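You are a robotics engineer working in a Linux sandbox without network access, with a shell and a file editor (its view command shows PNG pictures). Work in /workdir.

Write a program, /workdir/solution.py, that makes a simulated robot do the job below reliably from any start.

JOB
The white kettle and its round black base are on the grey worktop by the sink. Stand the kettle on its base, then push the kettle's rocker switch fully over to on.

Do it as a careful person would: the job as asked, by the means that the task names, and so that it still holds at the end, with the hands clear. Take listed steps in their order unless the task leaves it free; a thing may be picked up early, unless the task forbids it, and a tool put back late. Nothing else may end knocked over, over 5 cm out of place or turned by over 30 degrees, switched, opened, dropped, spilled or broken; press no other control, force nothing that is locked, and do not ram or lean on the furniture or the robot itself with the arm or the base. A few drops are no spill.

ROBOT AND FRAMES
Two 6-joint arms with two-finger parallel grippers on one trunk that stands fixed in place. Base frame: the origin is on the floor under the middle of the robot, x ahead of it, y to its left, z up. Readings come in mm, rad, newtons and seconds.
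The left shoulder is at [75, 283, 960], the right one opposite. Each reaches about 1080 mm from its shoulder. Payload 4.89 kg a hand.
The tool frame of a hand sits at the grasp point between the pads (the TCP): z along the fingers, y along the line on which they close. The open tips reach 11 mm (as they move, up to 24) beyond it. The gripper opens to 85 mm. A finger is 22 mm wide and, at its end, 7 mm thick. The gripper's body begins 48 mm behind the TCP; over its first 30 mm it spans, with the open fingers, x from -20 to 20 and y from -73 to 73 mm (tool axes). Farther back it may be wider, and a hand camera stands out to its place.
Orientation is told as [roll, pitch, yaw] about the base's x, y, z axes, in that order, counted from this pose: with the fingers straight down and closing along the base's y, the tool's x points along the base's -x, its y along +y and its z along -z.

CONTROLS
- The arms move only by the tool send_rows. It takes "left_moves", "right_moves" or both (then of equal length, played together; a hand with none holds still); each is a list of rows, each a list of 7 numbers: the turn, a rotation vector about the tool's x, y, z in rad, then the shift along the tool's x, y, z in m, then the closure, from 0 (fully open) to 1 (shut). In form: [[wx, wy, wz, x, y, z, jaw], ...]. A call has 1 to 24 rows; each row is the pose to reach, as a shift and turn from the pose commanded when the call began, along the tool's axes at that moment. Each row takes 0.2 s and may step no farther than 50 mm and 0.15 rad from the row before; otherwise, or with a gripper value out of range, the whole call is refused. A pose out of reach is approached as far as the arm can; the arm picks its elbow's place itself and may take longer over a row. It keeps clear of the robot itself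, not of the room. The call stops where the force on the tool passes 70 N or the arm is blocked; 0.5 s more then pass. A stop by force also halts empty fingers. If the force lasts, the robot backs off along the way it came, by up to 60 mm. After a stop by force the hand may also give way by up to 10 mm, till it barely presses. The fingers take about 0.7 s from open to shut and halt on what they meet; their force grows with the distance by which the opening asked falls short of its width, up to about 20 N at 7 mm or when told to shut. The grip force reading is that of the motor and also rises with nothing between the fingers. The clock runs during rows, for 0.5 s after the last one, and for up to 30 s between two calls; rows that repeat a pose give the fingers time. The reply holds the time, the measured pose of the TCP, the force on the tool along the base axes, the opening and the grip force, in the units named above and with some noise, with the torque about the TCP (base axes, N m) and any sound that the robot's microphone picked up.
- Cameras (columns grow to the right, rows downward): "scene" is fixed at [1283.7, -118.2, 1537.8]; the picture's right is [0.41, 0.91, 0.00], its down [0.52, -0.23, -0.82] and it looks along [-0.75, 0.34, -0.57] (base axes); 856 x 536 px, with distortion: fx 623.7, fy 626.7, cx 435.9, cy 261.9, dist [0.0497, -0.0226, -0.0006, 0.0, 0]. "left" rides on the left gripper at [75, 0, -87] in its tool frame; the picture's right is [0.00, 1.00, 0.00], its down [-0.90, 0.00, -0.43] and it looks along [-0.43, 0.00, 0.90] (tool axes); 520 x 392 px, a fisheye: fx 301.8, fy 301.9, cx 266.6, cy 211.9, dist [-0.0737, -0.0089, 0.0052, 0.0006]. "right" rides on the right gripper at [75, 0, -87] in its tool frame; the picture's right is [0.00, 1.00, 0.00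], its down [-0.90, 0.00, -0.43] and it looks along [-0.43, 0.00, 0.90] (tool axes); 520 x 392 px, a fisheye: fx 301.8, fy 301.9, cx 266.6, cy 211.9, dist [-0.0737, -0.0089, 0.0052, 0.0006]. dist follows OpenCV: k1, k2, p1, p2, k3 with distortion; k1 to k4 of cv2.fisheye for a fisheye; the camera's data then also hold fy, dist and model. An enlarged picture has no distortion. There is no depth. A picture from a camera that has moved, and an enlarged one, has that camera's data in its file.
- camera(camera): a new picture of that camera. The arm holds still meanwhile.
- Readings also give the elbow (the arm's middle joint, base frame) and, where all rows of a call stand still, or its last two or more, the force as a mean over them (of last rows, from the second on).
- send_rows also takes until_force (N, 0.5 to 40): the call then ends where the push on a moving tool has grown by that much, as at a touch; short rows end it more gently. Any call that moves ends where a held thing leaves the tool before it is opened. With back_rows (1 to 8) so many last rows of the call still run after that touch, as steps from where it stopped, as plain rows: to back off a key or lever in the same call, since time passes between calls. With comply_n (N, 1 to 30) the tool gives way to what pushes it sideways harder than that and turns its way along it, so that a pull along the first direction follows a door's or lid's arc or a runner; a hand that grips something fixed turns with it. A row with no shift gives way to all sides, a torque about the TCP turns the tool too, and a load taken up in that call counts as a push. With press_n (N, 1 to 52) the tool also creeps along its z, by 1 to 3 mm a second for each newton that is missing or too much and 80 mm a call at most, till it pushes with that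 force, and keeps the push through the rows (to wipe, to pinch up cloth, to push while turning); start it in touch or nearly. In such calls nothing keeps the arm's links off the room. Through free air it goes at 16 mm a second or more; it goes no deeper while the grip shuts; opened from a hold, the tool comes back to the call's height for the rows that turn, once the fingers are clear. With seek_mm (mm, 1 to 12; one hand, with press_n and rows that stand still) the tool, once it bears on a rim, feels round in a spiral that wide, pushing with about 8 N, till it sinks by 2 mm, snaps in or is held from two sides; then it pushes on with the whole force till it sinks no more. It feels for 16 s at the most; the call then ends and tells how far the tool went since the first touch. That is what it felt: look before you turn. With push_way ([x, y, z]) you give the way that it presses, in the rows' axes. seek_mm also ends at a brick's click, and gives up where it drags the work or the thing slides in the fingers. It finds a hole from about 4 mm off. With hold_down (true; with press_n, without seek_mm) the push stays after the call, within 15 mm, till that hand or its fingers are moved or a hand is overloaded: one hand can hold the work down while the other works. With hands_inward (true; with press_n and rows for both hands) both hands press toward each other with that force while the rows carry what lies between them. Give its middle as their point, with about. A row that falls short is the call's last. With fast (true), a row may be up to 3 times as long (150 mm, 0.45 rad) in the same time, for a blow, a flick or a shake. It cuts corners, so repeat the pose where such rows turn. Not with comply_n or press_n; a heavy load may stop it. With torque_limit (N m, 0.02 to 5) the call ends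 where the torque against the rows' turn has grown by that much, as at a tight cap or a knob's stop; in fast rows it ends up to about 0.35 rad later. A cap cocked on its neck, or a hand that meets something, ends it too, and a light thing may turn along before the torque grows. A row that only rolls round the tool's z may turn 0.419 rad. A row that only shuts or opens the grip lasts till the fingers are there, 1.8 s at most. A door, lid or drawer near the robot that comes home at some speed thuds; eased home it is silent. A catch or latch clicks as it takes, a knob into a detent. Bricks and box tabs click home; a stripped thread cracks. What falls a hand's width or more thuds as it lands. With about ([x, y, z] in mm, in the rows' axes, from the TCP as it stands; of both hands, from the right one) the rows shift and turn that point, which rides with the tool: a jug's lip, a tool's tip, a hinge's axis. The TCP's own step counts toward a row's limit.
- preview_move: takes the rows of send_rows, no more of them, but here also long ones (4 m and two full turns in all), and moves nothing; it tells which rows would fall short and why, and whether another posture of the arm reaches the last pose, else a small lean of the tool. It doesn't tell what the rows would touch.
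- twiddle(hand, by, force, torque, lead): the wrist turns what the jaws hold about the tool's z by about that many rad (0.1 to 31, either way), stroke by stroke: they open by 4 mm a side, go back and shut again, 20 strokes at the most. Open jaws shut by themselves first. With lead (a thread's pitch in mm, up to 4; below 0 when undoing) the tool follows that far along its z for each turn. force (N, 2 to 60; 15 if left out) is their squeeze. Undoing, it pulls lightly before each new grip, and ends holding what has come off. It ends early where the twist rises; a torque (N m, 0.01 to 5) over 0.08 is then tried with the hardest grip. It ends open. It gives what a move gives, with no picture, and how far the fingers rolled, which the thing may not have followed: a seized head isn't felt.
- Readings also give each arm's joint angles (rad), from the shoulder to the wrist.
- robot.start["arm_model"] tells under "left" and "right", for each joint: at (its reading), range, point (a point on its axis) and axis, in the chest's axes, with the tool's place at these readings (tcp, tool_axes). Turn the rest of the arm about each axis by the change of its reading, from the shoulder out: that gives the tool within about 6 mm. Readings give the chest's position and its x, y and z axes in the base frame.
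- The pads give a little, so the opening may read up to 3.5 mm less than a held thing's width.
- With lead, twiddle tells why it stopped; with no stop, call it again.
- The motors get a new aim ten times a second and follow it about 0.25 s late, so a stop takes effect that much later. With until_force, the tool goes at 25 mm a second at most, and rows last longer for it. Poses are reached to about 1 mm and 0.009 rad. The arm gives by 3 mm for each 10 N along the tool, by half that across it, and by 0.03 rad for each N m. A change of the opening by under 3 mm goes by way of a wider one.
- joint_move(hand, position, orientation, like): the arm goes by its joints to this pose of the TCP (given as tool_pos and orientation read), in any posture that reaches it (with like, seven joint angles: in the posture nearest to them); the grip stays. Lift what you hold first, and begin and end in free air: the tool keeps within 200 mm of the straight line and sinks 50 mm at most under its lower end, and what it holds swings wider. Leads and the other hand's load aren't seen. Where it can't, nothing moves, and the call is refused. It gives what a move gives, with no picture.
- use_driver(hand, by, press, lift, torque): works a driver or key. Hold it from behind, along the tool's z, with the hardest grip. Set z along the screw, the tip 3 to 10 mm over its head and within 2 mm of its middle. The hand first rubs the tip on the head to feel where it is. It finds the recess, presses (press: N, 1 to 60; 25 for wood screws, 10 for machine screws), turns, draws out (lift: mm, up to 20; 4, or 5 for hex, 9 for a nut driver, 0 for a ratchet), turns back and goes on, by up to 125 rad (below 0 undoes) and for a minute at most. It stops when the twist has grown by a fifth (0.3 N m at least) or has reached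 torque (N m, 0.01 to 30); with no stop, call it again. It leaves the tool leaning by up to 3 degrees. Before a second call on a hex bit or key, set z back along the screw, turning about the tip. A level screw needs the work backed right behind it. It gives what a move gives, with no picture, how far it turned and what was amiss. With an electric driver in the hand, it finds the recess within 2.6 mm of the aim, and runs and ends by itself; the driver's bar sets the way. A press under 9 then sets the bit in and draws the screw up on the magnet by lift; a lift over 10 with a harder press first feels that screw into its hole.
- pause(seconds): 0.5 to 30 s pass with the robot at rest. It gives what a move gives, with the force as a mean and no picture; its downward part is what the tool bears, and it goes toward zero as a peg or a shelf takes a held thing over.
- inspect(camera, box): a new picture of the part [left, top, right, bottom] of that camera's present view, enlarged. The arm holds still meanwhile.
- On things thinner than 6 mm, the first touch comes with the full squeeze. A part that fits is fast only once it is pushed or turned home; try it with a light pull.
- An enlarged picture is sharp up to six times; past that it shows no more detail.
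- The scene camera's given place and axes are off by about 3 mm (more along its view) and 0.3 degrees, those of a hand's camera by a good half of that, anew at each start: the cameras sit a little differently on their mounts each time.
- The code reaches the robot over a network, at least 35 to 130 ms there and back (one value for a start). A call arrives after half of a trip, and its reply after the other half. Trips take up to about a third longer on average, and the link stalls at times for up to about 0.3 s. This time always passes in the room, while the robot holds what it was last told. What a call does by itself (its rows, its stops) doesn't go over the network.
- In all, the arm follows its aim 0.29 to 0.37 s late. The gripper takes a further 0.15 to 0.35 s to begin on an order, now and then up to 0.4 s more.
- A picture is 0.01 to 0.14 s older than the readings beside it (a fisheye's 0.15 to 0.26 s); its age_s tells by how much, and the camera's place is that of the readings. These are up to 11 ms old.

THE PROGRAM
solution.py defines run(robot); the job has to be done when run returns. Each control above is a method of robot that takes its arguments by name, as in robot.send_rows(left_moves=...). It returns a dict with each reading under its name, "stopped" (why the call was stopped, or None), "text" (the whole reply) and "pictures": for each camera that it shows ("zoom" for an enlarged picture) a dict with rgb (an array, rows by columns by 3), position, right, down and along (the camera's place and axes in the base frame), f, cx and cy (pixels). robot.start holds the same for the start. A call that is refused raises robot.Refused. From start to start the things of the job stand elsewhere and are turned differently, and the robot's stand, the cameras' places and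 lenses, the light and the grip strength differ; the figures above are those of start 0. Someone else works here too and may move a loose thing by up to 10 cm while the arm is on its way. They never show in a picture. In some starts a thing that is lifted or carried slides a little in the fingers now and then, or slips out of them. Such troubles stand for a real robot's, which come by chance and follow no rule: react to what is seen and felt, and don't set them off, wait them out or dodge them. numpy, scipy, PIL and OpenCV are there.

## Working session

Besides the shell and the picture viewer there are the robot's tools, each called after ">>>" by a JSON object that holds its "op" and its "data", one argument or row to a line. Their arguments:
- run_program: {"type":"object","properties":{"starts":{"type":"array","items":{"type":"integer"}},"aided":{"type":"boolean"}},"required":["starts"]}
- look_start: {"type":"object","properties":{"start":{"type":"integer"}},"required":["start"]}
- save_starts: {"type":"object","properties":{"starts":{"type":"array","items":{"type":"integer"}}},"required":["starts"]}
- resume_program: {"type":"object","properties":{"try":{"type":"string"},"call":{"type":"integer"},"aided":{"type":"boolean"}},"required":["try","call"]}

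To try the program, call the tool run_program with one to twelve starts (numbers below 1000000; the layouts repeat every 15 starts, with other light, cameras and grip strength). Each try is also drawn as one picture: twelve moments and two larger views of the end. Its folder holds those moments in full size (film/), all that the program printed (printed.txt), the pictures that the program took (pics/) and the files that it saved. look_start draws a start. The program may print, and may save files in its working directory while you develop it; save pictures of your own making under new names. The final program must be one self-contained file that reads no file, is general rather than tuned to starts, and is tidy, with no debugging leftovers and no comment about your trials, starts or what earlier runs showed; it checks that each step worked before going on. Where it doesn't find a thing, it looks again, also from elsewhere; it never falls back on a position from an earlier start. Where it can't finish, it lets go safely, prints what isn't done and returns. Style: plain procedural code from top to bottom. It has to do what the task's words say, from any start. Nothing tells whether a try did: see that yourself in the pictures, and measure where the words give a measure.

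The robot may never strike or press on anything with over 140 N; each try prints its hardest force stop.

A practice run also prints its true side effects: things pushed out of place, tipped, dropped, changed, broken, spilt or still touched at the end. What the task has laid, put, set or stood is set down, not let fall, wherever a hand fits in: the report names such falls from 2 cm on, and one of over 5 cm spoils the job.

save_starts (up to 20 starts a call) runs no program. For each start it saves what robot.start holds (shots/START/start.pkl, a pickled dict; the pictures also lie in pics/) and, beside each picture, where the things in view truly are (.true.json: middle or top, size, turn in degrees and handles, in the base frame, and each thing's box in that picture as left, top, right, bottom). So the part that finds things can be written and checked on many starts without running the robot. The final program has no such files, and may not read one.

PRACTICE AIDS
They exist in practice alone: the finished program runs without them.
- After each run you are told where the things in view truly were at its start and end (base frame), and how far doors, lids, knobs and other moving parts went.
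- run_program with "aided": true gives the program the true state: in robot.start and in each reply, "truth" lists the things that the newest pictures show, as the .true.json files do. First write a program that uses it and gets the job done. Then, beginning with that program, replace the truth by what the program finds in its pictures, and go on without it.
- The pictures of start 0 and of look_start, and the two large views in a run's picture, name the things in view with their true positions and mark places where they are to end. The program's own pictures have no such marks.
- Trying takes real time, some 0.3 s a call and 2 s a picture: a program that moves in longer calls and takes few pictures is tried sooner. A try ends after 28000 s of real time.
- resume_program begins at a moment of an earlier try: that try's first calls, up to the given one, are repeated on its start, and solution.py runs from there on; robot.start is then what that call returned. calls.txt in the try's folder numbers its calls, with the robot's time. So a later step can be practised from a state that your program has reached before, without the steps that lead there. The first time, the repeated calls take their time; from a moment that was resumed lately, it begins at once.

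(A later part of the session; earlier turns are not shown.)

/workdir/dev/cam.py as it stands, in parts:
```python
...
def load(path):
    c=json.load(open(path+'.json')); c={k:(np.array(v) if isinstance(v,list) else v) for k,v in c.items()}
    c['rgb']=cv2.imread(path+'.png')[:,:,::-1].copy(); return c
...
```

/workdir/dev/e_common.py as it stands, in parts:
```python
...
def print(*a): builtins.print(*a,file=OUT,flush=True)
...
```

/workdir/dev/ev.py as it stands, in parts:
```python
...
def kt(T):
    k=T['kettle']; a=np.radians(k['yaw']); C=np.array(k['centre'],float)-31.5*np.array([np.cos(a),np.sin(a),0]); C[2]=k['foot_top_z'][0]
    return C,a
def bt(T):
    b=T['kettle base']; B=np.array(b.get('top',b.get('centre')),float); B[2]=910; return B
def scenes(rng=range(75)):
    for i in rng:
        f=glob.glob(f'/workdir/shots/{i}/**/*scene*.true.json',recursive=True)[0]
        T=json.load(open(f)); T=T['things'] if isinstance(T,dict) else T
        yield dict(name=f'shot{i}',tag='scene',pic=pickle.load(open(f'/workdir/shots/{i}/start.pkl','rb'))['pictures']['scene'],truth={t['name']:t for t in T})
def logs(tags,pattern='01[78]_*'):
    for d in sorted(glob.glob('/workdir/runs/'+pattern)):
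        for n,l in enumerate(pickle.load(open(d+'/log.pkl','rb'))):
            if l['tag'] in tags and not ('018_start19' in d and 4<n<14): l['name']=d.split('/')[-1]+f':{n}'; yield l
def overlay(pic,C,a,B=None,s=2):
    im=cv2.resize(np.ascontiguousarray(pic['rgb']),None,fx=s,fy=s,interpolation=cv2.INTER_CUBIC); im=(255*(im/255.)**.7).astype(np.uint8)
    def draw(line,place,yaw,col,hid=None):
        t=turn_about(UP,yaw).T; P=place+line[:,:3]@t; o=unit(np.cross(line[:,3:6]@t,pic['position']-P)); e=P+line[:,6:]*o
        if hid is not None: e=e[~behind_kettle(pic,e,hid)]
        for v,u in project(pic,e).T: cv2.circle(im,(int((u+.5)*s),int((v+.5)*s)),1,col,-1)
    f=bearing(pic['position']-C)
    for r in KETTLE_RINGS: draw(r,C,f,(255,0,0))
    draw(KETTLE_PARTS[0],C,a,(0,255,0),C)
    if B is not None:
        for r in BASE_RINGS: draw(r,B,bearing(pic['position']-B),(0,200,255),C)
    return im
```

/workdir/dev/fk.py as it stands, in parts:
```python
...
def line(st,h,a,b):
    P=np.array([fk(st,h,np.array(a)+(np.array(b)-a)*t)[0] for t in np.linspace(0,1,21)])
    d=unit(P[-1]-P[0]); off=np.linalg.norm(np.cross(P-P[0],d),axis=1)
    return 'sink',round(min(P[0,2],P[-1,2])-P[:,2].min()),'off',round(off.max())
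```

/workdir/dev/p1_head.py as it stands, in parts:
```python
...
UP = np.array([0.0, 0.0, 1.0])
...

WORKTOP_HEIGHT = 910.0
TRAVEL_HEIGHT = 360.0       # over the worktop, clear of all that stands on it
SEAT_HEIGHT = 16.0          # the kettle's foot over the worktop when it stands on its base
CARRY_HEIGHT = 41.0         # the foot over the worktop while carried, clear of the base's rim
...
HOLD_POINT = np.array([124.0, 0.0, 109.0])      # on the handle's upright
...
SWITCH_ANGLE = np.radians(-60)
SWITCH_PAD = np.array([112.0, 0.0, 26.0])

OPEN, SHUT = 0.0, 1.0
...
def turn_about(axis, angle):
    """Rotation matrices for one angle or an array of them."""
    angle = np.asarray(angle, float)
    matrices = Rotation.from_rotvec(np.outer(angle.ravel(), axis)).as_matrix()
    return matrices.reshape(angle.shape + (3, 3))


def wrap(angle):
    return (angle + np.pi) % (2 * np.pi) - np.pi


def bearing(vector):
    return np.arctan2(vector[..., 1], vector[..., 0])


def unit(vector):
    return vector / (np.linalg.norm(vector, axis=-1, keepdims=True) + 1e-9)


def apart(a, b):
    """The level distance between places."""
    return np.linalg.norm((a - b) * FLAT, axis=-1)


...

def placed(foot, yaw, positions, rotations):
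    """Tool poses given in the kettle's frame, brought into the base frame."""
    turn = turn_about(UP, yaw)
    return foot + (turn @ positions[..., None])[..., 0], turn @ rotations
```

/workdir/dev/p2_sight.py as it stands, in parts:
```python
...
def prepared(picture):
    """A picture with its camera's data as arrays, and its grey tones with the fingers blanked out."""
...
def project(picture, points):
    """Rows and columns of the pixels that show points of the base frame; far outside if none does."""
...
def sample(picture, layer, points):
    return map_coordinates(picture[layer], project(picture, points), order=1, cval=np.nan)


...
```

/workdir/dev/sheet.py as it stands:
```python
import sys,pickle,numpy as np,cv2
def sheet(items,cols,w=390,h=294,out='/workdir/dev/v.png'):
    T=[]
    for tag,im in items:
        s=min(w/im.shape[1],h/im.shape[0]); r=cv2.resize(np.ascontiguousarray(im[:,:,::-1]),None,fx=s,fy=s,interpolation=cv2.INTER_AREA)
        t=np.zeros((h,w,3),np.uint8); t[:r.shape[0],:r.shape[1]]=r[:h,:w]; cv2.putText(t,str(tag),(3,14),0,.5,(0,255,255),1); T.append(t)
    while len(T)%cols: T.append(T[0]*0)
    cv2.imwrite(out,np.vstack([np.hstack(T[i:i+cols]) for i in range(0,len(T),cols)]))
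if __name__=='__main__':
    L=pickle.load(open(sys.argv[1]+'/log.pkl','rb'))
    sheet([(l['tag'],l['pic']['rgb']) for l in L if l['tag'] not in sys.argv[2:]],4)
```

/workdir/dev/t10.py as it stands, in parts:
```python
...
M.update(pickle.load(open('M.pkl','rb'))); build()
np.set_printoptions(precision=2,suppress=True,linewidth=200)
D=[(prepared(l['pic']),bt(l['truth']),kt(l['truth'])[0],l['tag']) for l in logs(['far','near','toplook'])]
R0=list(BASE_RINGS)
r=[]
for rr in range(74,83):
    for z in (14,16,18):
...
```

View /workdir/dev/v.png

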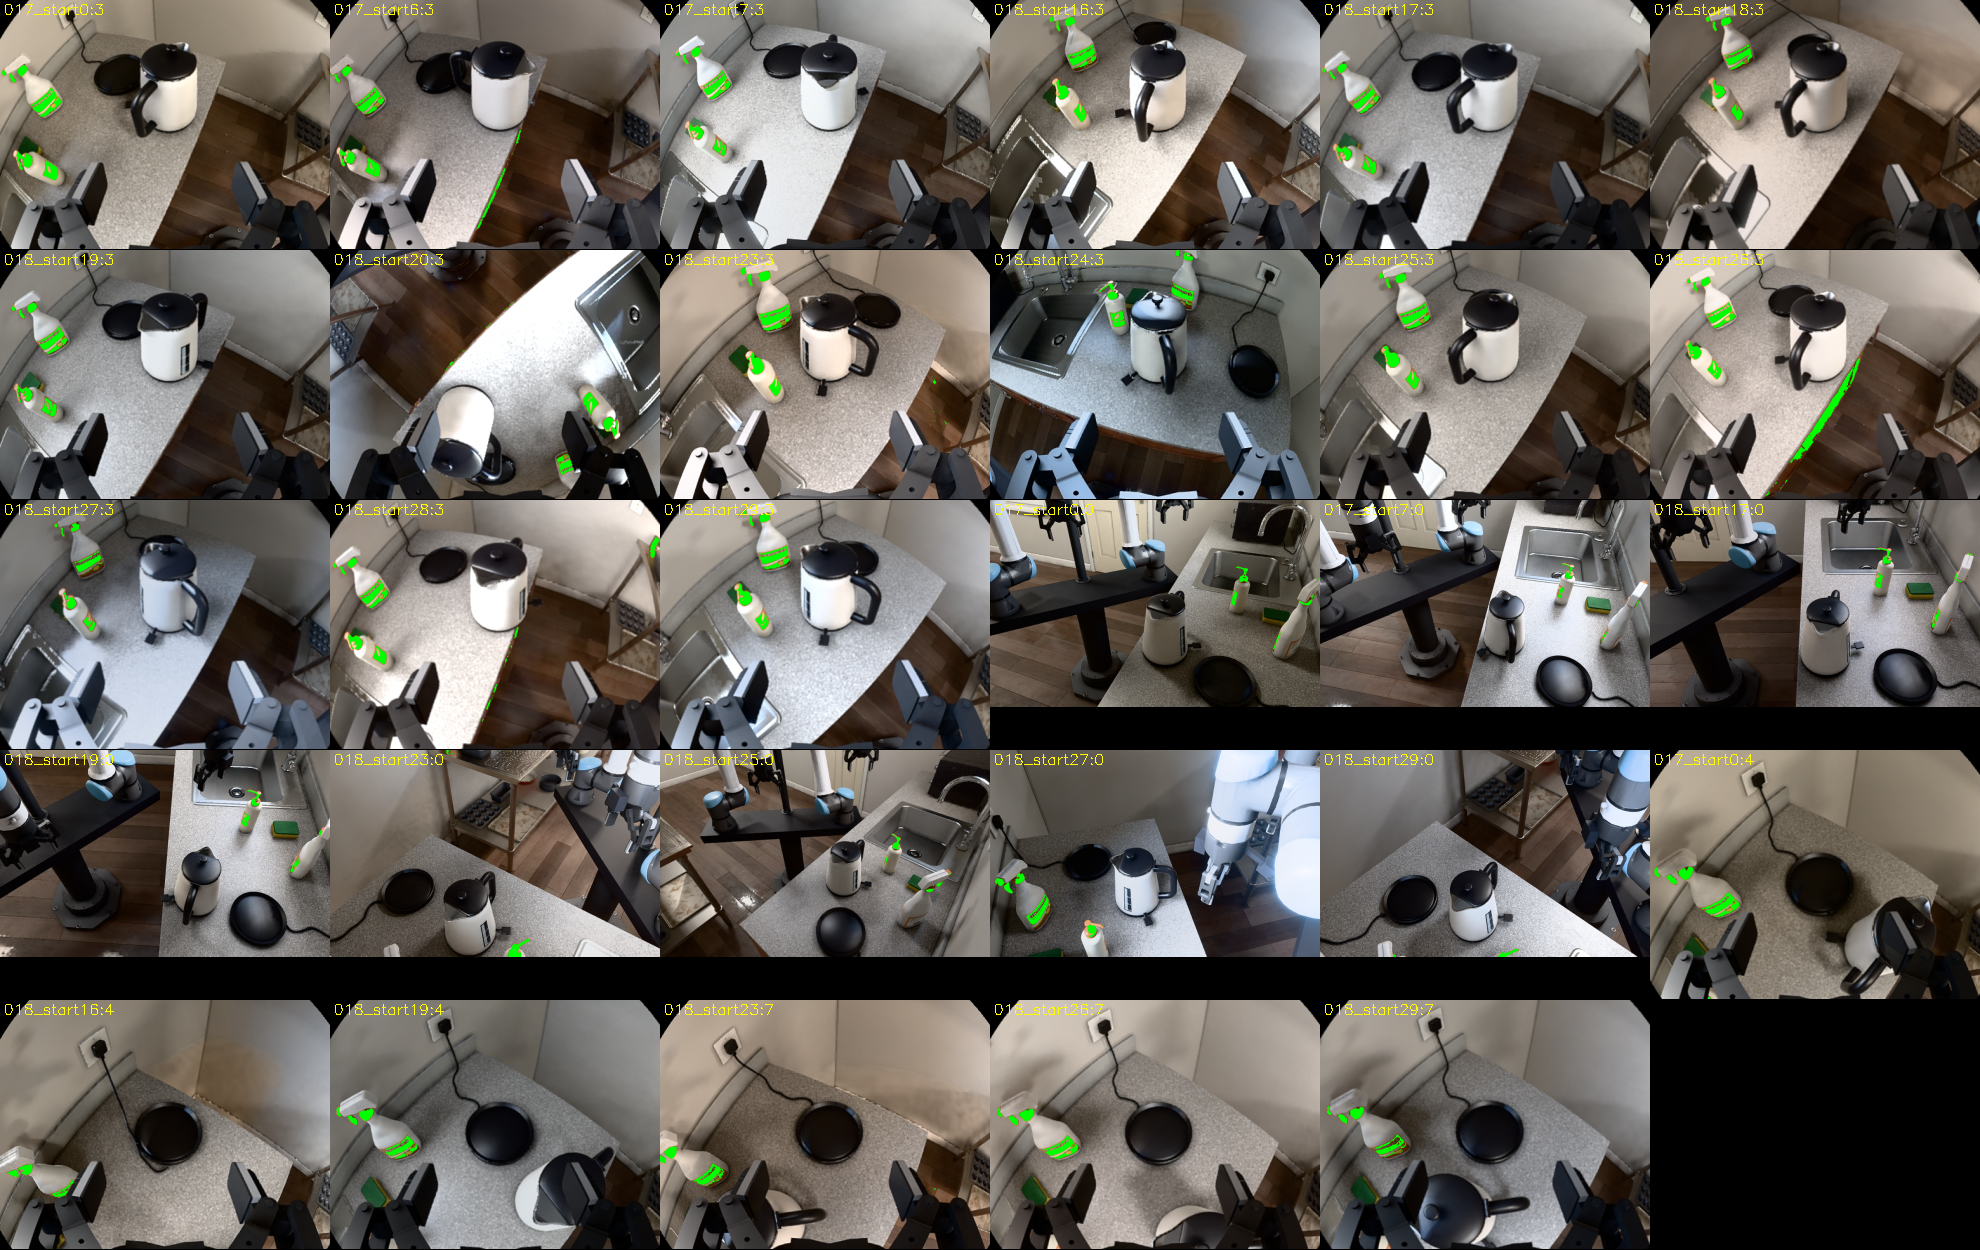

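```bash
cd /workdir/dev; cat > t9.py <<'EOF'
exec(open('/workdir/dev/ev.py').read())
import warnings; warnings.simplefilter('ignore')
np.set_printoptions(precision=1,suppress=True,linewidth=250)
def bottles(T):
    s=np.array([*T['dish soap bottle']['centre'][:2],910.]); return s
Z=np.arange(0,290,10); print(Z)
for tag in ('far','start','near'):
  A={0:[],1:[]}
  for l in logs([tag]):
    n=int(l['name'].split('start')[1].split(':')[0])%15
    soap={0:(663,536),1:(663,536),2:(663,536),3:(663,536),10:(663,536),6:(628,571),5:(628,571),7:(699,501),8:(699,501),12:(699,501),13:(699,501),4:(663,607),11:(663,607),14:(663,607),9:(848,-90)}[n]
    spray=(soap[0]+255,soap[1]) if n!=9 else (848+180,-90-180)
    p=prepared(l['pic']); r,g,b=p['rgb'].astype(float).transpose(2,0,1)
    p['orange']=(((r-b)/(r+20)>.5)&(g<.75*r)&(g>.25*r)&(r>70))+0*p['grey']
    for i,xy in enumerate((soap,spray)):
        A[i].append(sample(p,'orange',np.array([*xy,910.])+Z[:,None]*UP))
  for i in A: print(tag,i,(np.nanmean(A[i],0)*9).round().astype(int))
EOF
python3 t9.py
```

```text
[  0  10  20  30  40  50  60  70  80  90 100 110 120 130 140 150 160 170 180 190 200 210 220 230 240 250 260 270 280]
far 0 [1 8 9 8 9 7 7 6 0 0 0 0 0 1 9 9 9 8 9 9 0 0 0 0 0 0 0 0 0]
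far 1 [8 7 1 8 9 8 3 7 0 0 0 0 0 0 0 0 0 0 0 0 5 9 9 6 0 0 0 0 0]
start 0 [0 0 0 0 0 0 0 0 0 0 0 0 1 2 6 8 8 7 7 8 4 1 0 0 0 0 0 0 0]
start 1 [1 1 2 1 2 0 1 0 0 0 0 0 0 0 0 0 0 0 0 1 4 2 1 0 0 0 0 0 0]
near 0 [                   0                    0                    0                    0                    0                    0                    0                    0                    0                    0                    0
                    0                    0                    0                    9                    9                    9                    9                    9                    9                    0 -9223372036854775808
 -9223372036854775808 -9223372036854775808 -9223372036854775808 -9223372036854775808 -9223372036854775808 -9223372036854775808 -9223372036854775808]
near 1 [4 9 9 6 6 4 0 0 0 0 0 0 0 0 0 0 0 0 0 2 9 9 8 0 0 0 0 0 0]
```

```bash
cd /workdir/dev; cat > t11.py <<'EOF'
exec(open('/workdir/dev/ev.py').read())
import warnings; warnings.simplefilter('ignore')
np.set_printoptions(precision=2,suppress=True,linewidth=250)
BOTTLES=[{"radius":45.,"height":205.,"top":(145,190),"plain":(85,125),"label":(15,65)},{"radius":60.,"height":280.,"top":(203,228),"plain":(95,185),"label":(5,65)}]
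def find_bottles(pictures,middle):
    offsets=np.arange(-600,601,7.)
    grid=np.stack(np.meshgrid(middle[0]+offsets,middle[1]+offsets,middle[2]),-1).reshape(-1,3)
    out=[]
    for bottle in BOTTLES:
        score=0
        for picture in pictures:
            top,plain,label=[np.nan_to_num(sample(picture,"orange",grid+np.linspace(*bottle[band],5)[:,None,None]*UP)).mean(0) for band in ("top","plain","label")]
            score=score+top*(1+label-1.5*plain)
        i=score.argmax(); out.append((grid[i],score[i],score[apart(grid,grid[i])>50].max()))
    return out
def prep(l):
    p=prepared(l['pic']); r,g,b=p['rgb'].astype(np.float32).transpose(2,0,1)
    p['orange']=(((r-b)/(r+20)>.5)&(g<.75*r)&(g>.25*r)&(r>70))+0*p['grey']; return p
for f,s,nr in zip(logs(['far']),logs(['start']),[l for l in logs(['near']) if l['name'].endswith(':4')]):
    n=int(f['name'].split('start')[1].split(':')[0])%15
    soap={0:(663,536),1:(663,536),2:(663,536),3:(663,536),10:(663,536),6:(628,571),5:(628,571),7:(699,501),8:(699,501),12:(699,501),13:(699,501),4:(663,607),11:(663,607),14:(663,607),9:(848,-90)}[n]
    spray=(soap[0]+255,soap[1]) if n!=9 else (848+180,-90-180)
    C=kt(f['truth'])[0]; t=time.time(); line=f['name']
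    for P in ([f],[f,s,nr]):
        for (pl,sc,sec),tr in zip(find_bottles([prep(l) for l in P],C),(soap,spray)): line+=f'  {(pl[:2]-tr).round()} {sc:.2f}/{sec:.2f}'
    print(line,round(time.time()-t,1))
EOF
python3 t11.py
```

```text
017_start0:3  [-6. -3.] 2.00/1.00  [ 5. 11.] 1.89/1.02  [-6. -3.] 2.90/1.31  [5. 4.] 4.23/1.81 0.4
017_start6:3  [-3. -3.] 1.94/1.13  [ 8. 11.] 1.80/1.12  [-3. -3.] 1.94/1.66  [-6. -3.] 4.50/2.84 0.4
017_start7:3  [3. 2.] 1.79/1.00  [-0. 44.] 1.78/1.29  [3. 2.] 2.79/1.24  [-14.  37.] 3.28/2.38 0.3
018_start16:3  [-1. -0.] 2.00/1.06  [-4. 42.] 1.85/1.37  [-1. -0.] 3.00/1.40  [-4. -7.] 2.76/1.69 0.3
018_start17:3  [-1. -2.] 1.79/0.87  [-4. 40.] 1.64/1.27  [-8. -9.] 2.95/1.00  [-11.  40.] 3.10/2.69 0.3
018_start18:3  [-2. -3.] 2.00/0.97  [ 9. 11.] 1.79/1.00  [-2. -3.] 2.98/1.43  [-12.  39.] 3.44/2.37 0.3
018_start19:3  [-6. -7.] 1.79/0.98  [5. 7.] 1.78/1.03  [ 1. -7.] 3.02/1.09  [-16.  -0.] 3.33/2.41 0.4
018_start20:3  [-10.  -8.] 1.67/1.16  [-440. -302.] 1.00/1.00  [-3. -1.] 2.94/1.16  [-13.  -1.] 2.04/1.00 0.3
018_start23:3  [ -9. -11.] 2.00/1.13  [-5. 10.] 1.90/1.00  [-9. -4.] 2.32/1.44  [-5. -4.] 3.35/1.20 0.4
018_start24:3  [-0.  1.] 1.54/0.97  [-5.  6.] 1.48/1.00  [-0.  1.] 3.53/1.25  [-5.  6.] 4.09/1.10 0.4
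018_start25:3  [ -7. -13.] 2.00/0.93  [-3. 36.] 1.74/1.30  [ 0. -6.] 2.92/1.36  [-10.  36.] 3.84/3.01 0.4
018_start26:3  [4. 5.] 1.99/1.00  [-6. -2.] 1.73/1.57  [-3. -2.] 2.90/1.38  [-6. -2.] 3.23/1.65 0.3
018_start27:3  [4. 3.] 1.56/0.87  [8. 3.] 1.72/1.12  [-10.  -4.] 1.90/1.54  [-20.  -4.] 3.64/2.32 0.4
018_start28:3  [-1. -7.] 2.00/1.00  [ 3. 49.] 1.76/1.40  [-1.  0.] 2.91/1.38  [-11.  42.] 3.21/2.34 0.4
018_start29:3  [-2. -5.] 2.00/0.98  [ 9. -5.] 1.80/1.20  [-2. -5.] 2.40/1.27  [-12.  37.] 3.44/2.60 0.3
```

```bash
cd /workdir/dev; cat > t9.py <<'EOF'
exec(open('/workdir/dev/ev.py').read())
from sheet import sheet
I=[]
for l in logs(['switch','lamp']):
    p=prepared(l['pic']); C,a=kt(l['truth']); P=C+turn_about(UP,a+SWITCH_ANGLE)@np.array([110,0,22.]); v,u=project(p,P).round().astype(int)
    I.append((l['name'][4:],cv2.resize(p['rgb'][v-35:v+35,u-35:u+35],None,fx=4,fy=4,interpolation=cv2.INTER_NEAREST)))
sheet(I,10,w=190,h=190)
EOF
python3 t9.py
```

```text
(no output)
```

View /workdir/dev/v.png

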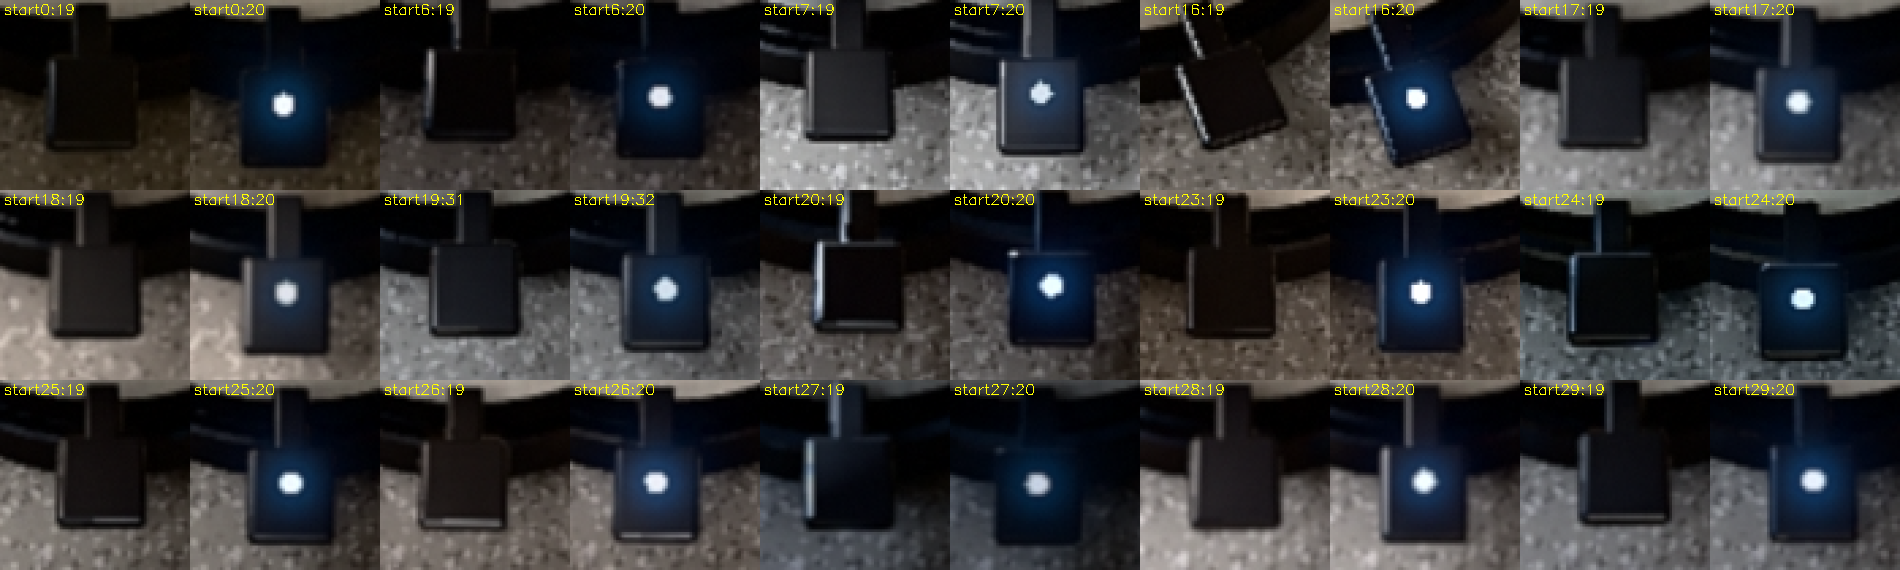

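```bash
cd /workdir/dev; cp p2_sight.py old/p2_sight_draft.py; cat > p2_sight.py <<'EOF'
# ---------------------------------------------------------------- pictures

def prepared(picture):
    """A picture with its camera's data as arrays, and layers of it with the fingers blanked out."""
    picture = {name: np.array(value, float) if isinstance(value, (list, tuple)) else value
               for name, value in picture.items()}
    red, green, blue = picture["rgb"].astype(np.float32).transpose(2, 0, 1)
    grey = (red + green + blue) / 3
    orange = (red - blue > 0.5 * red + 10) & (green > 0.25 * red) & (green < 0.75 * red) & (red > 70)
    picture["grey"] = cv2.GaussianBlur(grey, (0, 0), 0.8)
    picture["light"] = cv2.GaussianBlur(grey, (0, 0), 8) + 8
    picture["orange"] = cv2.GaussianBlur(orange.astype(np.float32), (0, 0), 2)
    if picture.get("model") == "fisheye":
        rows, columns = np.indices(grey.shape)
        across = np.abs(columns - picture["cx"]) / picture["f"]
        down = (rows - picture["cy"]) / picture["f"]
        fingers = (across > 0.29) & (down > 0.13 + 0.7 * np.maximum(across - 0.42, 0))
        picture["grey"][fingers | (np.hypot(across, down) > 0.98) | (down > 0.55)] = np.nan
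    return picture


def take_picture(robot, camera):
    return prepared(robot.camera(camera=camera)["pictures"][camera])


def project(picture, points):
    """Rows and columns of the pixels that show points of the base frame; far outside if none does."""
    ray = points - picture["position"]
    x, y, z = ray @ picture["right"], ray @ picture["down"], ray @ picture["along"]
    off_axis = np.hypot(x, y) + 1e-9
    angle = np.arctan2(off_axis, z)
    if picture.get("model") == "fisheye":
        scale = angle * np.polyval([*picture["dist"][::-1], 1], angle ** 2) / off_axis
        x, y, in_view = x * scale, y * scale, angle < 1.2
    else:
        k1, k2, p1, p2, k3 = picture.get("dist", np.zeros(5))
        x, y, in_view = x / np.maximum(z, 1), y / np.maximum(z, 1), angle < 0.85
        r2 = x * x + y * y
        scale = np.polyval([k3, k2, k1, 1], r2)
        x, y = (x * scale + 2 * p1 * x * y + p2 * (r2 + 2 * x * x),
                y * scale + 2 * p2 * x * y + p1 * (r2 + 2 * y * y))
    pixels = [picture["cy"] + picture.get("fy", picture["f"]) * y, picture["cx"] + picture["f"] * x]
    return np.where(in_view, pixels, -100.0)


def sample(picture, layer, points):
    return map_coordinates(picture[layer], project(picture, points), order=1, cval=np.nan)


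# ---------------------------------------------------------------- outlines
# A stroke is a row of points along an edge, each with the edge's direction and a thickness to add.
# Seen along that direction, the picture is dark on the left and bright on the right.
# A pose of a thing is its x, y, z and yaw.

def stroke(corners, thickness=0.0, spacing=10.0):
    corners = np.array(corners, float)
    length = np.concatenate([[0], np.cumsum(np.linalg.norm(np.diff(corners, axis=0), axis=1))])
    marks = np.linspace(0, length[-1], int(length[-1] / spacing) + 2)
    ends = np.stack([np.interp(marks, length, values) for values in corners.T], 1)
    middles = (ends[1:] + ends[:-1]) / 2
    return np.column_stack([middles, unit(np.diff(ends, axis=0)), np.full(len(middles), thickness)])


def around(radius, degrees, height):
    angle = np.radians(degrees)
    return np.stack(np.broadcast_arrays(radius * np.cos(angle), radius * np.sin(angle), height), -1)


def arc(radius, height, first, last):
    return stroke(around(radius, np.linspace(first, last, 60), height), spacing=12.0)


def wall_radius(height):
    return 81 - 0.104 * height


def up_the_wall(degrees, first, last):
    heights = np.array([first, last])
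    return stroke(around(wall_radius(heights), degrees, heights), spacing=14.0)


HANDLE = [(70, 0, 177), (96, 0, 180), (113, 0, 174), (122, 0, 158), (126, 0, 70), (123, 0, 54),
          (110, 0, 44), (84, 0, 38)]
PADDLE = [(98, -8.5, 20.5), (122, -8.5, 20.5), (122, 8.5, 20.5), (98, 8.5, 20.5)]
KETTLE_PARTS = np.vstack([stroke(HANDLE, 10.8), stroke(HANDLE[::-1], 10.8),
                          stroke(PADDLE @ turn_about(UP, SWITCH_ANGLE).T, 4.0, 6.0),
                          up_the_wall(-92.5, 35, 130), up_the_wall(-101.5, 130, 35)])
KETTLE_FLANK = up_the_wall(0, 20, 185)
KETTLE_RINGS = np.vstack([arc(78.5, 15, 65, -65), arc(79.5, 0, -60, 60),
                          arc(59, 195.5, -80, 80), arc(61.5, 195, 100, 260)])
BASE_RINGS = np.vstack([arc(90, 1, -80, 80), arc(92, 21, 100, 260), arc(80, 16, 100, 260)])


def behind_kettle(picture, points, foot):
    """Whether the body of a kettle on that foot stands between the camera and the points."""
    reach = np.array([8, 20, 40, 70, 100, 140, 180, 230, 280.0])[:, None]
    ray = (points - foot)[..., None, :] + reach * unit(picture["position"] - points)[..., None, :]
    height = ray[..., 2]
    return ((height > 0) & (height < 203) & (apart(ray, 0) < wall_radius(height))).any(-1)


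def contrast(picture, line, places, yaws, width, hiding=None):
    """For each pose and point of a stroke, how well the picture shows that edge: -1 to 1, or NaN."""
    turn = np.swapaxes(turn_about(UP, yaws), -1, -2)
    points = places[:, None] + line[:, :3] @ turn
    outward = unit(np.cross(line[:, 3:6] @ turn, picture["position"] - points))
    edge = points + line[:, 6:] * outward
    bright, dark = [sample(picture, "grey", edge + side * outward) for side in (width, -width)]
    values = np.tanh(1.3 * (bright - dark) / sample(picture, "light", edge))
    if hiding is not None:
        values[behind_kettle(picture, edge, hiding)] = np.nan
    return values


def round_match(picture, poses, width):
    """Contrasts along the kettle's foot, lid and flanks, which look the same from all sides."""
    feet = poses[:, :3]
    view = picture["position"] - feet
    values = [contrast(picture, KETTLE_RINGS, feet, bearing(view), width)]
    grazing = np.arccos(np.clip(wall_radius(view[:, 2]) / (apart(view, 0) + 1), -1, 1))
    for side in (grazing, -grazing):
        flank = contrast(picture, KETTLE_FLANK, feet, bearing(view) + side, width)
        values.append(flank * np.sign(np.nansum(flank, 1, keepdims=True)))
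    return np.hstack(values)


def parts_match(picture, poses, width):
    """Contrasts along the kettle's handle, switch and water gauge."""
    return contrast(picture, KETTLE_PARTS, poses[:, :3], poses[:, 3], width, poses[:, None, :3])


def kettle_match(picture, poses, width):
    return np.hstack([round_match(picture, poses, width), parts_match(picture, poses, width)])


def base_match(picture, hiding, poses, width):
    """Contrasts along the base's rim. Where it gleams they are reversed, and count for nothing."""
    facing = bearing(picture["position"] - poses[:, :3])
    return np.maximum(contrast(picture, BASE_RINGS, poses[:, :3], facing, width, hiding), 0)


def best_pose(match, poses, width):
    return poses[np.nansum(match(poses, width), 1).argmax()]


def climb(match, pose, spread, width):
    """The best pose near this one: a cloud of trial poses contracts on it."""
    dice, cloud = np.random.default_rng(0), np.diag(spread)
    for _ in range(8):
        trials = pose + dice.normal(size=(100, len(cloud))) @ cloud
        best = trials[np.argsort(-np.nansum(match(trials, width), 1))[:16]]
        pose, cloud = best.mean(0), (best - pose) / 4
    return pose


def level_grid(middle, reach, spacing):
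    offsets = np.arange(-reach, reach + 1, spacing)
    grid = np.meshgrid(middle[0] + offsets, middle[1] + offsets, middle[2], 0)
    return np.stack(grid, -1).reshape(-1, 4)


def likely_poses(match, middle, reach):
    """The best few poses within reach of the middle for something round."""
    grid = level_grid(middle, reach, 8.0)
    scores = np.concatenate([np.nansum(match(grid[first:first + 2000], 5.0), 1)
                             for first in range(0, len(grid), 2000)])
    poses = []
    for _ in range(5):
        poses.append(grid[scores.argmax()])
        scores[apart(grid[:, :3], poses[-1][:3]) < 30] = -np.inf
    return poses


def clearness(match, pose):
    """The mean contrast along what can be seen of an outline; less if that is only a small part."""
    values = match(pose[None], 3.0)
    return np.nansum(values) / max(np.isfinite(values).sum(), 0.4 * values.size)


# ---------------------------------------------------------------- finding things

def fit_kettle(picture, guesses, needed):
    """The kettle near one of these poses, or None if it does not show that clearly."""
    match = partial(kettle_match, picture)
    fits = np.array([climb(match, pose, [8, 8, 0, 0.1], 4.0) for pose in guesses])
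    pose = climb(match, best_pose(match, fits, 3.0), [3, 3, 0, 0.03], 2.0)
    if clearness(match, pose) < needed:
        return None
    return {"foot": pose[:3], "yaw": wrap(pose[3])}


def find_kettle(picture, middle, reach):
    turns = np.outer(np.radians(np.arange(0, 360, 3)), [0, 0, 0, 1])
    guesses = [best_pose(partial(parts_match, picture), pose + turns, 6.0)
               for pose in likely_poses(partial(round_match, picture), middle, reach)]
    return fit_kettle(picture, guesses, 0.3)


def find_base(picture, middle, reach, kettle_foot):
    match = partial(base_match, picture, kettle_foot)
    fits = [climb(match, pose, [5, 5, 0, 0], 3.0) for pose in likely_poses(match, middle, reach)]
    pose = climb(match, best_pose(match, np.array(fits), 3.0), [2, 2, 0, 0], 1.5)
    return pose[:3] if clearness(match, pose) > 0.35 else None


def find_bottles(pictures, middle):
    """The bottles as upright cylinders, told by their orange tops and labels with white between."""
    grid, bottles = level_grid(middle, 600, 7.0)[:, :3], []
    for radius, height, bands in BOTTLES:
        scores = 0
        for picture in pictures:
            levels = [grid + np.linspace(*band, 5)[:, None, None] * UP for band in bands]
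            label, white, top = [np.nan_to_num(sample(picture, "orange", points)).mean(0)
                                 for points in levels]
            scores = scores + top * (1 + label - 1.5 * white)
        if scores.max() > 1.0:
            bottles.append((grid[scores.argmax()], radius, height))
    return bottles


def handle_offset(picture, foot, yaw):
    """How far the handle between the jaws lies from where it should be; None if it is not there."""
    match, expected = partial(parts_match, picture), np.append(foot, yaw)
    heights = expected + np.outer(np.arange(-30, 16, 2), [0, 0, 1, 0])
    pose = climb(match, best_pose(match, heights, 4.0), [3, 3, 3, 0], 3.0)
    return (pose - expected)[:3] if clearness(match, pose) > 0.45 else None


def lamp_lit(picture, kettle):
    """Whether there is a bright spot, dark all round, in the middle of the switch's paddle."""
    middle = kettle["foot"] + turn_about(UP, kettle["yaw"] + SWITCH_ANGLE) @ LAMP
    spots = level_grid(middle, 8, 1.0)[:, :3]
    rings = spots[:, None] + around(7.0, np.arange(0, 360, 30), 0)
    return (sample(picture, "grey", spots) - sample(picture, "grey", rings).max(1) > 45).any()


EOF
python3 - <<'EOF'
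s=open('p1_head.py').read()
s=s.replace('''SWITCH_PAD = np.array([112.0, 0.0, 26.0])
''','''SWITCH_PAD = np.array([112.0, 0.0, 26.0])       # this and the lamp along the switch's own direction
LAMP = np.array([108.0, 0.0, 21.0])

# For the soap and the spray: radius, height, and the heights of label, white part and orange top.
BOTTLES = [(45.0, 205.0, [(15, 65), (85, 125), (145, 190)]),
           (70.0, 280.0, [(5, 65), (95, 185), (203, 228)])]
''')
s=s.replace('''WORKTOP_HEIGHT = 910.0
''','''WORKTOP_HEIGHT = 910.0
WORK_MIDDLE, WORK_REACH = np.array([800.0, 0.0, WORKTOP_HEIGHT]), 750.0     # all that the arms reach
''')
open('p1_head.py','w').write(s)
s=open('ev.py').read()
s=s.replace("for r in KETTLE_RINGS: draw(r,C,f,(255,0,0))","draw(KETTLE_RINGS,C,f,(255,0,0))").replace("KETTLE_PARTS[0]","KETTLE_PARTS").replace("for r in BASE_RINGS: draw(r,","draw(BASE_RINGS,")
s+='''
np.set_printoptions(precision=2,suppress=True,linewidth=200)
def kp(k): return np.append(k['foot'],k['yaw'])
def kc(p,k): return [clearness(partial(m,p),kp(k)) for m in (kettle_match,round_match,parts_match)]
'''
open('ev.py','w').write(s)
EOF
cat > t6.py <<'EOF'
exec(open('/workdir/dev/ev.py').read())
rng=np.random.default_rng(0)
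fk=fit_kettle
def fit_kettle(p,g,n): return fk(p,g,-1)
for tag in sys.argv[1:]:
    rows=[];null=[]; t=time.time()
    for l in (scenes(range(75)) if tag=='scene' else logs([tag])):
        p=prepared(l['pic']); C,a=kt(l['truth'])
        if tag=='scene': k=find_kettle(p,WORK_MIDDLE,WORK_REACH)
        elif tag=='far': k=find_kettle(p,C+[*rng.uniform(-90,90,2),0],130)
        else: k=fit_kettle(p,[np.append(C,a)+rng.normal(size=4)*[5,5,0,.05]],0)
        e=(k['foot']-C)@turn_about(UP,a); h=apart(placed(k['foot'],k['yaw'],HOLD_POINT,np.eye(3))[0],placed(C,a,HOLD_POINT,np.eye(3))[0])
        rows.append([*e[:2],np.degrees(wrap(k['yaw']-a)),h,*kc(p,k)])
        if np.hypot(*e[:2])>15 or abs(rows[-1][2])>6: print('   ',l['name'],np.array(rows[-1]))
        for _ in range(1 if tag=='scene' else 4):
            d=rng.uniform(0,7); d=np.array([np.cos(d),np.sin(d),0])
            if tag in('scene','far'): k=find_kettle(p,C+d*320,130)
            else: k=fit_kettle(p,[np.append(C+d*rng.uniform(25,100),a)],0)
            h=apart(placed(k['foot'],k['yaw'],HOLD_POINT,np.eye(3))[0],placed(C,a,HOLD_POINT,np.eye(3))[0])
            if h>10: null.append([h,*kc(p,k)])
    R=np.array(rows); g=(np.hypot(R[:,0],R[:,1])<15)&(abs(R[:,2])<6); N=np.array(null)
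    print(tag,g.sum(),len(g),'mean',R[g].mean(0),'sd',R[g].std(0)[:3],'hmax',R[:,3].max().round(1),'min',R[g].min(0)[4:],'t',round((time.time()-t)/len(R),2))
    print('   null',len(N),N[np.argsort(-N[:,1])[:5]].tolist().__repr__()[:0],*N[np.argsort(-N[:,1])[:4]])
EOF
(python3 t6.py scene > s.txt &  python3 t6.py far toplook look topafter after switch; wait; cat s.txt)
```

```text
    018_start20:3 [ -1.35   1.83 -15.08  30.95   0.41   0.51   0.22]
far 14 15 mean [ 0.54 -0.49 -0.05  2.54  0.54  0.5   0.6 ] sd [1.32 2.07 0.51] hmax 30.9 min [0.41 0.36 0.34] t 1.83
   null 58  [259.37   0.34   0.33   0.36] [127.71   0.33   0.32   0.35] [459.95   0.29   0.29   0.3 ] [168.03   0.23   0.23   0.23]
toplook 15 15 mean [ 0.35  0.21 -0.12  2.44  0.55  0.43  0.72] sd [1.89 1.73 0.39] hmax 5.2 min [0.38 0.23 0.52] t 0.54
   null 47  [60.71  0.36  0.12  0.63] [32.05  0.33  0.12  0.57] [60.95  0.32  0.5   0.06] [87.95  0.28  0.18  0.37]
look 15 15 mean [-0.52  1.45  0.38  3.58  0.59  0.41  0.79] sd [2.07 2.04 0.91] hmax 7.8 min [0.48 0.28 0.61] t 0.55
   null 42  [29.57  0.47  0.45  0.48] [48.23  0.4   0.42  0.38] [53.58  0.38  0.5   0.21] [11.16  0.37  0.14  0.61]
topafter 15 15 mean [-0.01 -0.15  0.06  2.26  0.49  0.33  0.71] sd [1.93 1.87 0.29] hmax 4.0 min [0.31 0.21 0.42] t 0.51
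   null 40  [11.68  0.25  0.07  0.51] [20.59  0.23  0.12  0.4 ] [62.4   0.23  0.09  0.42] [81.6   0.23  0.06  0.41]
after 15 15 mean [-0.79  0.77  1.3   4.01  0.53  0.37  0.72] sd [1.62 2.43 0.57] hmax 8.6 min [0.47 0.31 0.64] t 0.5
   null 39  [11.67  0.48  0.32  0.69] [27.16  0.43  0.4   0.46] [15.8   0.4   0.15  0.66] [11.92  0.35  0.08  0.62]
switch 15 15 mean [-0.57 -0.84  0.84  2.06  0.72  0.57  0.85] sd [1.37 1.8  0.41] hmax 5.0 min [0.66 0.47 0.81] t 0.49
   null 51  [23.77  0.43  0.16  0.63] [18.02  0.36  0.1   0.54] [17.99  0.36  0.1   0.54] [24.69  0.26  0.08  0.4 ]
scene 75 75 mean [ 0.37  0.53 -0.12  5.66  0.56  0.51  0.61] sd [4.39 4.26 0.66] hmax 12.2 min [0.36 0.31 0.33] t 1.52
   null 73  [35.73  0.36  0.13  0.64] [39.74  0.35  0.46  0.2 ] [162.24   0.3    0.15   0.49] [402.16   0.28   0.27   0.29]
```

```bash
cd /workdir; grep -h -A1 -E "^(canted|lifted|carried|set|loose|out) " runs/018_start2[3-6]/notes.txt | cut -c1-170 | head -50; python3 -c "
import pickle;s=pickle.load(open('shots/0/start.pkl','rb'));print(s['arm_model']['left']['range'],s['arm_model']['right']['range'])"
```

```text
canted [ 784.6  216.3 1018.8] F [ 0.5 -0.2 -1.1] T [-0.89 -0.17  0.1 ] gap 85.4 0.7 None
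lifted [ 783.7  216.8 1057.4] F [  0.8  -0.4 -14.4] T [-1.5   0.12  0.01] gap 85.4 1.7 None
  lifted: kettle [795. 340. 945.] -96.0 tilt 1 base [989. 139.] seen True
--
carried [ 937.3   26.7 1056.9] F [  0.4   0.5 -15. ] T [-1.39  0.64  0.01] gap 85.4 0.5 None
   W -13.950000000000001 lever 107.16153251040866
--
set [ 936.5   27.4 1027.3] F [1.8 1.3 0.9] T [-0.06  0.    0.  ] gap 85.3 0.6 None
   height 8.5
--
loose [ 935.4   26.1 1024.9] F [-0.2 -0.5  0. ] T [-0.01 -0.02 -0.03] gap 85.3 0.2 None
out [ 808.5   85.9 1026. ] F [ 0.6  0.3 -0.7] T [ 0.   -0.03 -0.03] gap 85.3 0.0 None
  after: kettle [987. 140. 926.] -115.0 tilt 0 base [989. 139.] seen True
--
canted [ 743.4 -367.  1019.4] F [-0.2 -1.2  2.6] T [-0.9   0.1  -0.01] gap 85.5 0.4 None
lifted [ 743.9 -366.9 1057.4] F [ -0.9  -0.1 -13.5] T [-1.5   0.14 -0.03] gap 85.5 0.2 None
  lifted: kettle [ 756. -244.  946.] -96.0 tilt 1 base [ 792. -545.] seen True
--
carried [ 718.8 -646.3 1057.5] F [  0.6   0.  -15.1] T [-1.21  0.87  0.  ] gap 85.5 0.0 None
   W -13.966666666666667 lever 105.04460871542366
--
set [ 720.5 -643.9 1030.9] F [ 0.3 -1.7  2.5] T [-0.46  0.34  0.  ] gap 85.5 0.3 None
   height 11.500000000000114
--
loose [ 718.4 -644.3 1024.6] F [-0.7 -0.3  0.1] T [-0.03 -0.01  0.04] gap 85.1 0.0 None
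out [ 606.8 -562.7 1024.6] F [ 0.5  0.5 -0.4] T [0.   0.   0.01] gap 85.1 0.0 None
  after: kettle [ 793. -544.  926.] -126.0 tilt 0 base [ 792. -545.] seen True
--
canted [ 702.4  181.4 1018.5] F [ 0.1 -2.  -4.6] T [-1.05  0.28 -0.04] gap 85.4 0.2 None
lifted [ 702.7  181.2 1057.9] F [  0.5   0.2 -13.7] T [-1.5   0.17 -0.05] gap 85.4 0.4 None
  lifted: kettle [719. 304. 946.] -98.0 tilt 1 base [940. 259.] seen True
--
carried [ 922.9  136.6 1056.9] F [  0.7   0.5 -13.5] T [-1.49  0.18 -0.01] gap 85.4 0.2 None
   W -13.766666666666667 lever 107.76341813571933
--
set [ 923.4  137.3 1029.1] F [0.  3.1 1.8] T [-0.14 -0.07  0.08] gap 85.5 0.5 None
   height 10.599999999999909
--
loose [ 923.2  135.7 1024.8] F [0.9 0.8 0.1] T [0.02 0.02 0.03] gap 85.5 0.1 None
out [ 784.3  155.9 1024.2] F [-0.7  0.4  0.8] T [-0.01  0.03 -0.03] gap 85.5 0.1 None
  after: kettle [939. 259. 926.] -97.0 tilt 0 base [940. 259.] seen True
--
canted [ 625.5  167.3 1019.1] F [-0.7 -2.2  1.8] T [-0.91  0.25  0.01] gap 85.3 0.1 None
lifted [ 625.5  167.9 1057.5] F [  0.5  -0.3 -14. ] T [-1.45  0.44  0.  ] gap 85.3 0.4 None
  lifted: kettle [660. 286. 945.] -106.0 tilt 1 base [940. 330.] seen True
--
carried [ 926.5  207.  1057.5] F [  0.5   0.9 -13.4] T [-1.47  0.15 -0.01] gap 85.3 0.3 None
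   W -13.716666666666667 lever 109.04945555338902
--
set [ 927.   207.3 1027.4] F [0.1 1.6 0. ] T [-0.06 -0.01  0.  ] gap 85.1 0.7 None
[[-2.96706, 2.96706], [-1.65806, 1.95477], [0.0, 0.0], [0.03491, 2.86234], [-1.15192, 4.76475], [-2.96706, 2.96706], [-3.05433, 3.05433]] [[-2.96706, 2.96706], [-1.65806, 1.95477], [0.0, 0.0], [0.03491, 2.86234], [-1.15192, 4.76475], [-2.96706, 2.96706], [-3.05433, 3.05433]]
```

```bash
cd /workdir/dev; python3 - <<'EOF'
s=open('p2_sight.py').read()
a=s.index('def fit_kettle('); b=s.index('def find_base')
s=s[:a]+'''def find_kettle(picture, middle, reach, yaw=0.0):
    """The kettle's foot and yaw, within reach of this guess; None if it does not show clearly."""
    whole, body, parts = [partial(match, picture) for match in (kettle_match, round_match, parts_match)]
    turns = np.outer(np.radians(np.arange(0, 360, 3)), [0, 0, 0, 1])
    guesses = [best_pose(parts, pose + turns, 6.0) for pose in likely_poses(body, middle, reach)]
    fits = [climb(whole, pose, [8, 8, 0, 0.1], 4.0) for pose in [np.append(middle, yaw), *guesses]]
    pose = climb(whole, best_pose(whole, np.array(fits), 3.0), [3, 3, 0, 0.03], 2.0)
    if min(clearness(whole, pose), clearness(parts, pose), 2 * clearness(body, pose)) < 0.3:
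        return None
    return {"foot": pose[:3], "yaw": wrap(pose[3])}


'''+s[b:]
open('p2_sight.py','w').write(s)
EOF
cat > t6.py <<'EOF'
exec(open('/workdir/dev/ev.py').read())
rng=np.random.default_rng(0)
H=lambda f,y: placed(f,y,HOLD_POINT,np.eye(3))[0]
for tag in sys.argv[1:]:
    rows=[];bad=0;n=0; t=time.time()
    for l in logs([tag]):
        p=prepared(l['pic']); C,a=kt(l['truth'])
        g=np.append(C,a)+rng.normal(size=4)*[5,5,0,.05]; k=find_kettle(p,g[:3],110,g[3])
        if k is None: print('   none',l['name']); continue
        rows.append([*((H(k['foot'],k['yaw'])-H(C,a))@turn_about(UP,a))[:2],np.degrees(wrap(k['yaw']-a)),*kc(p,k)])
        for _ in range(3):
            d=rng.uniform(0,7); G=C+np.array([np.cos(d),np.sin(d),0])*rng.uniform(20,100); k=find_kettle(p,G,110,a); n+=1
            if k and apart(H(k['foot'],k['yaw']),H(C,a))>9 and apart(H(k['foot'],k['yaw']),H(G,a))<20: print('   fooled',l['name'],apart(H(k['foot'],k['yaw']),H(C,a)).round(),np.array(kc(p,k)))
    R=np.array(rows); print(tag,len(R),'mean',R.mean(0),'min',R.min(0),'max',R.max(0)[:3])
EOF
cat > t12.py <<'EOF'
exec(open('/workdir/dev/ev.py').read())
rng=np.random.default_rng(0)
R=[]
for l in logs(['lifted','over','set']):
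    p=prepared(l['pic']); C,a=kt(l['truth']); e=rng.uniform(-1,1,3)*[4,4,10]+[0,0,6]
    o=handle_offset(p,C+e,a)
    if o is None: print('none',l['name'],l['tag']); continue
    R.append((o+e)@turn_about(UP,a))
R=np.array(R); print(R.mean(0),R.std(0),R.min(0),R.max(0))
print([lamp_lit(prepared(l['pic']),dict(zip(('foot','yaw'),kt(l['truth']))))*1 for l in logs(['switch'])])
print([lamp_lit(prepared(l['pic']),dict(zip(('foot','yaw'),kt(l['truth']))))*1 for l in logs(['lamp'])])
for s,lf,ov in zip(logs(['start']),logs(['liftedscene']),logs(['overscene'])):
    p=prepared(s['pic']); k=find_kettle(p,kt(s['truth'])[0],50); b=find_base(p,bt(s['truth']),50,k['foot']); out=[]
    for l in (s,lf,ov):
        q=prepared(l['pic']); m=partial(base_match,q,kt(l['truth'])[0]+b-bt(s['truth'])); pose=np.append(b,0)
        nul=[clearness(m,pose+[r*np.cos(d),r*np.sin(d),0,0]) for r in (15,30,60,90) for d in np.arange(0,6.2,.5)]
        out+= [clearness(m,pose),max(nul),np.median(nul)]
    print(s['name'],np.array(out))
EOF
(python3 t12.py > s.txt &  python3 t6.py toplook look after switch; wait; cat s.txt)
```

```text
toplook 15 mean [ 0.37 -0.03 -0.1   0.55  0.44  0.72] min [-3.56 -4.31 -0.76  0.38  0.23  0.52] max [3.26 3.76 0.5 ]
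look 15 mean [-0.57  2.36  0.4   0.58  0.41  0.79] min [-3.83 -1.8  -1.53  0.47  0.27  0.61] max [3.5  7.76 2.2 ]
after 15 mean [-0.7   2.7   0.88  0.53  0.38  0.72] min [-3.61 -6.74 -3.8   0.47  0.33  0.63] max [2.29 7.93 2.41]
switch 15 mean [-0.6   0.98  0.85  0.72  0.57  0.85] min [-3.33 -2.7   0.06  0.66  0.47  0.81] max [1.84 3.81 1.57]
[-2.16  2.91  1.34] [3.29 4.01 2.82] [-10.67  -4.91  -4.46] [ 5.28 12.84  6.46]
[np.int64(0), np.int64(0), np.int64(0), np.int64(0), np.int64(0), np.int64(0), np.int64(0), np.int64(0), np.int64(0), np.int64(0), np.int64(0), np.int64(0), np.int64(0), np.int64(0), np.int64(0)]
[np.int64(1), np.int64(1), np.int64(1), np.int64(1), np.int64(1), np.int64(1), np.int64(1), np.int64(1), np.int64(1), np.int64(1), np.int64(1), np.int64(1), np.int64(1), np.int64(1), np.int64(1)]
017_start0:0 [0.62 0.34 0.14 0.62 0.36 0.13 0.31 0.28 0.11]
017_start6:0 [0.51 0.3  0.11 0.48 0.31 0.12 0.43 0.38 0.14]
017_start7:0 [0.6  0.38 0.09 0.61 0.34 0.09 0.33 0.36 0.12]
018_start16:0 [0.52 0.32 0.14 0.51 0.33 0.14 0.35 0.34 0.13]
018_start17:0 [0.65 0.35 0.11 0.64 0.35 0.11 0.63 0.38 0.15]
018_start18:0 [0.52 0.31 0.12 0.52 0.3  0.12 0.53 0.45 0.15]
018_start19:0 [0.63 0.36 0.11 0.14 0.33 0.1  0.27 0.53 0.17]
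018_start20:0 [0.62 0.36 0.14 0.62 0.37 0.14 0.43 0.36 0.14]
018_start23:0 [0.66 0.36 0.14 0.66 0.36 0.13 0.63 0.4  0.13]
018_start24:0 [0.55 0.37 0.14 0.55 0.38 0.13 0.62 0.4  0.11]
018_start25:0 [0.56 0.33 0.1  0.55 0.33 0.1  0.4  0.25 0.12]
018_start26:0 [0.6  0.38 0.1  0.6  0.38 0.1  0.33 0.29 0.13]
018_start27:0 [0.6  0.35 0.14 0.59 0.34 0.13 0.51 0.35 0.11]
018_start28:0 [0.57 0.39 0.11 0.57 0.4  0.11 0.38 0.32 0.12]
018_start29:0 [0.72 0.37 0.12 0.72 0.36 0.12 0.77 0.44 0.14]
```

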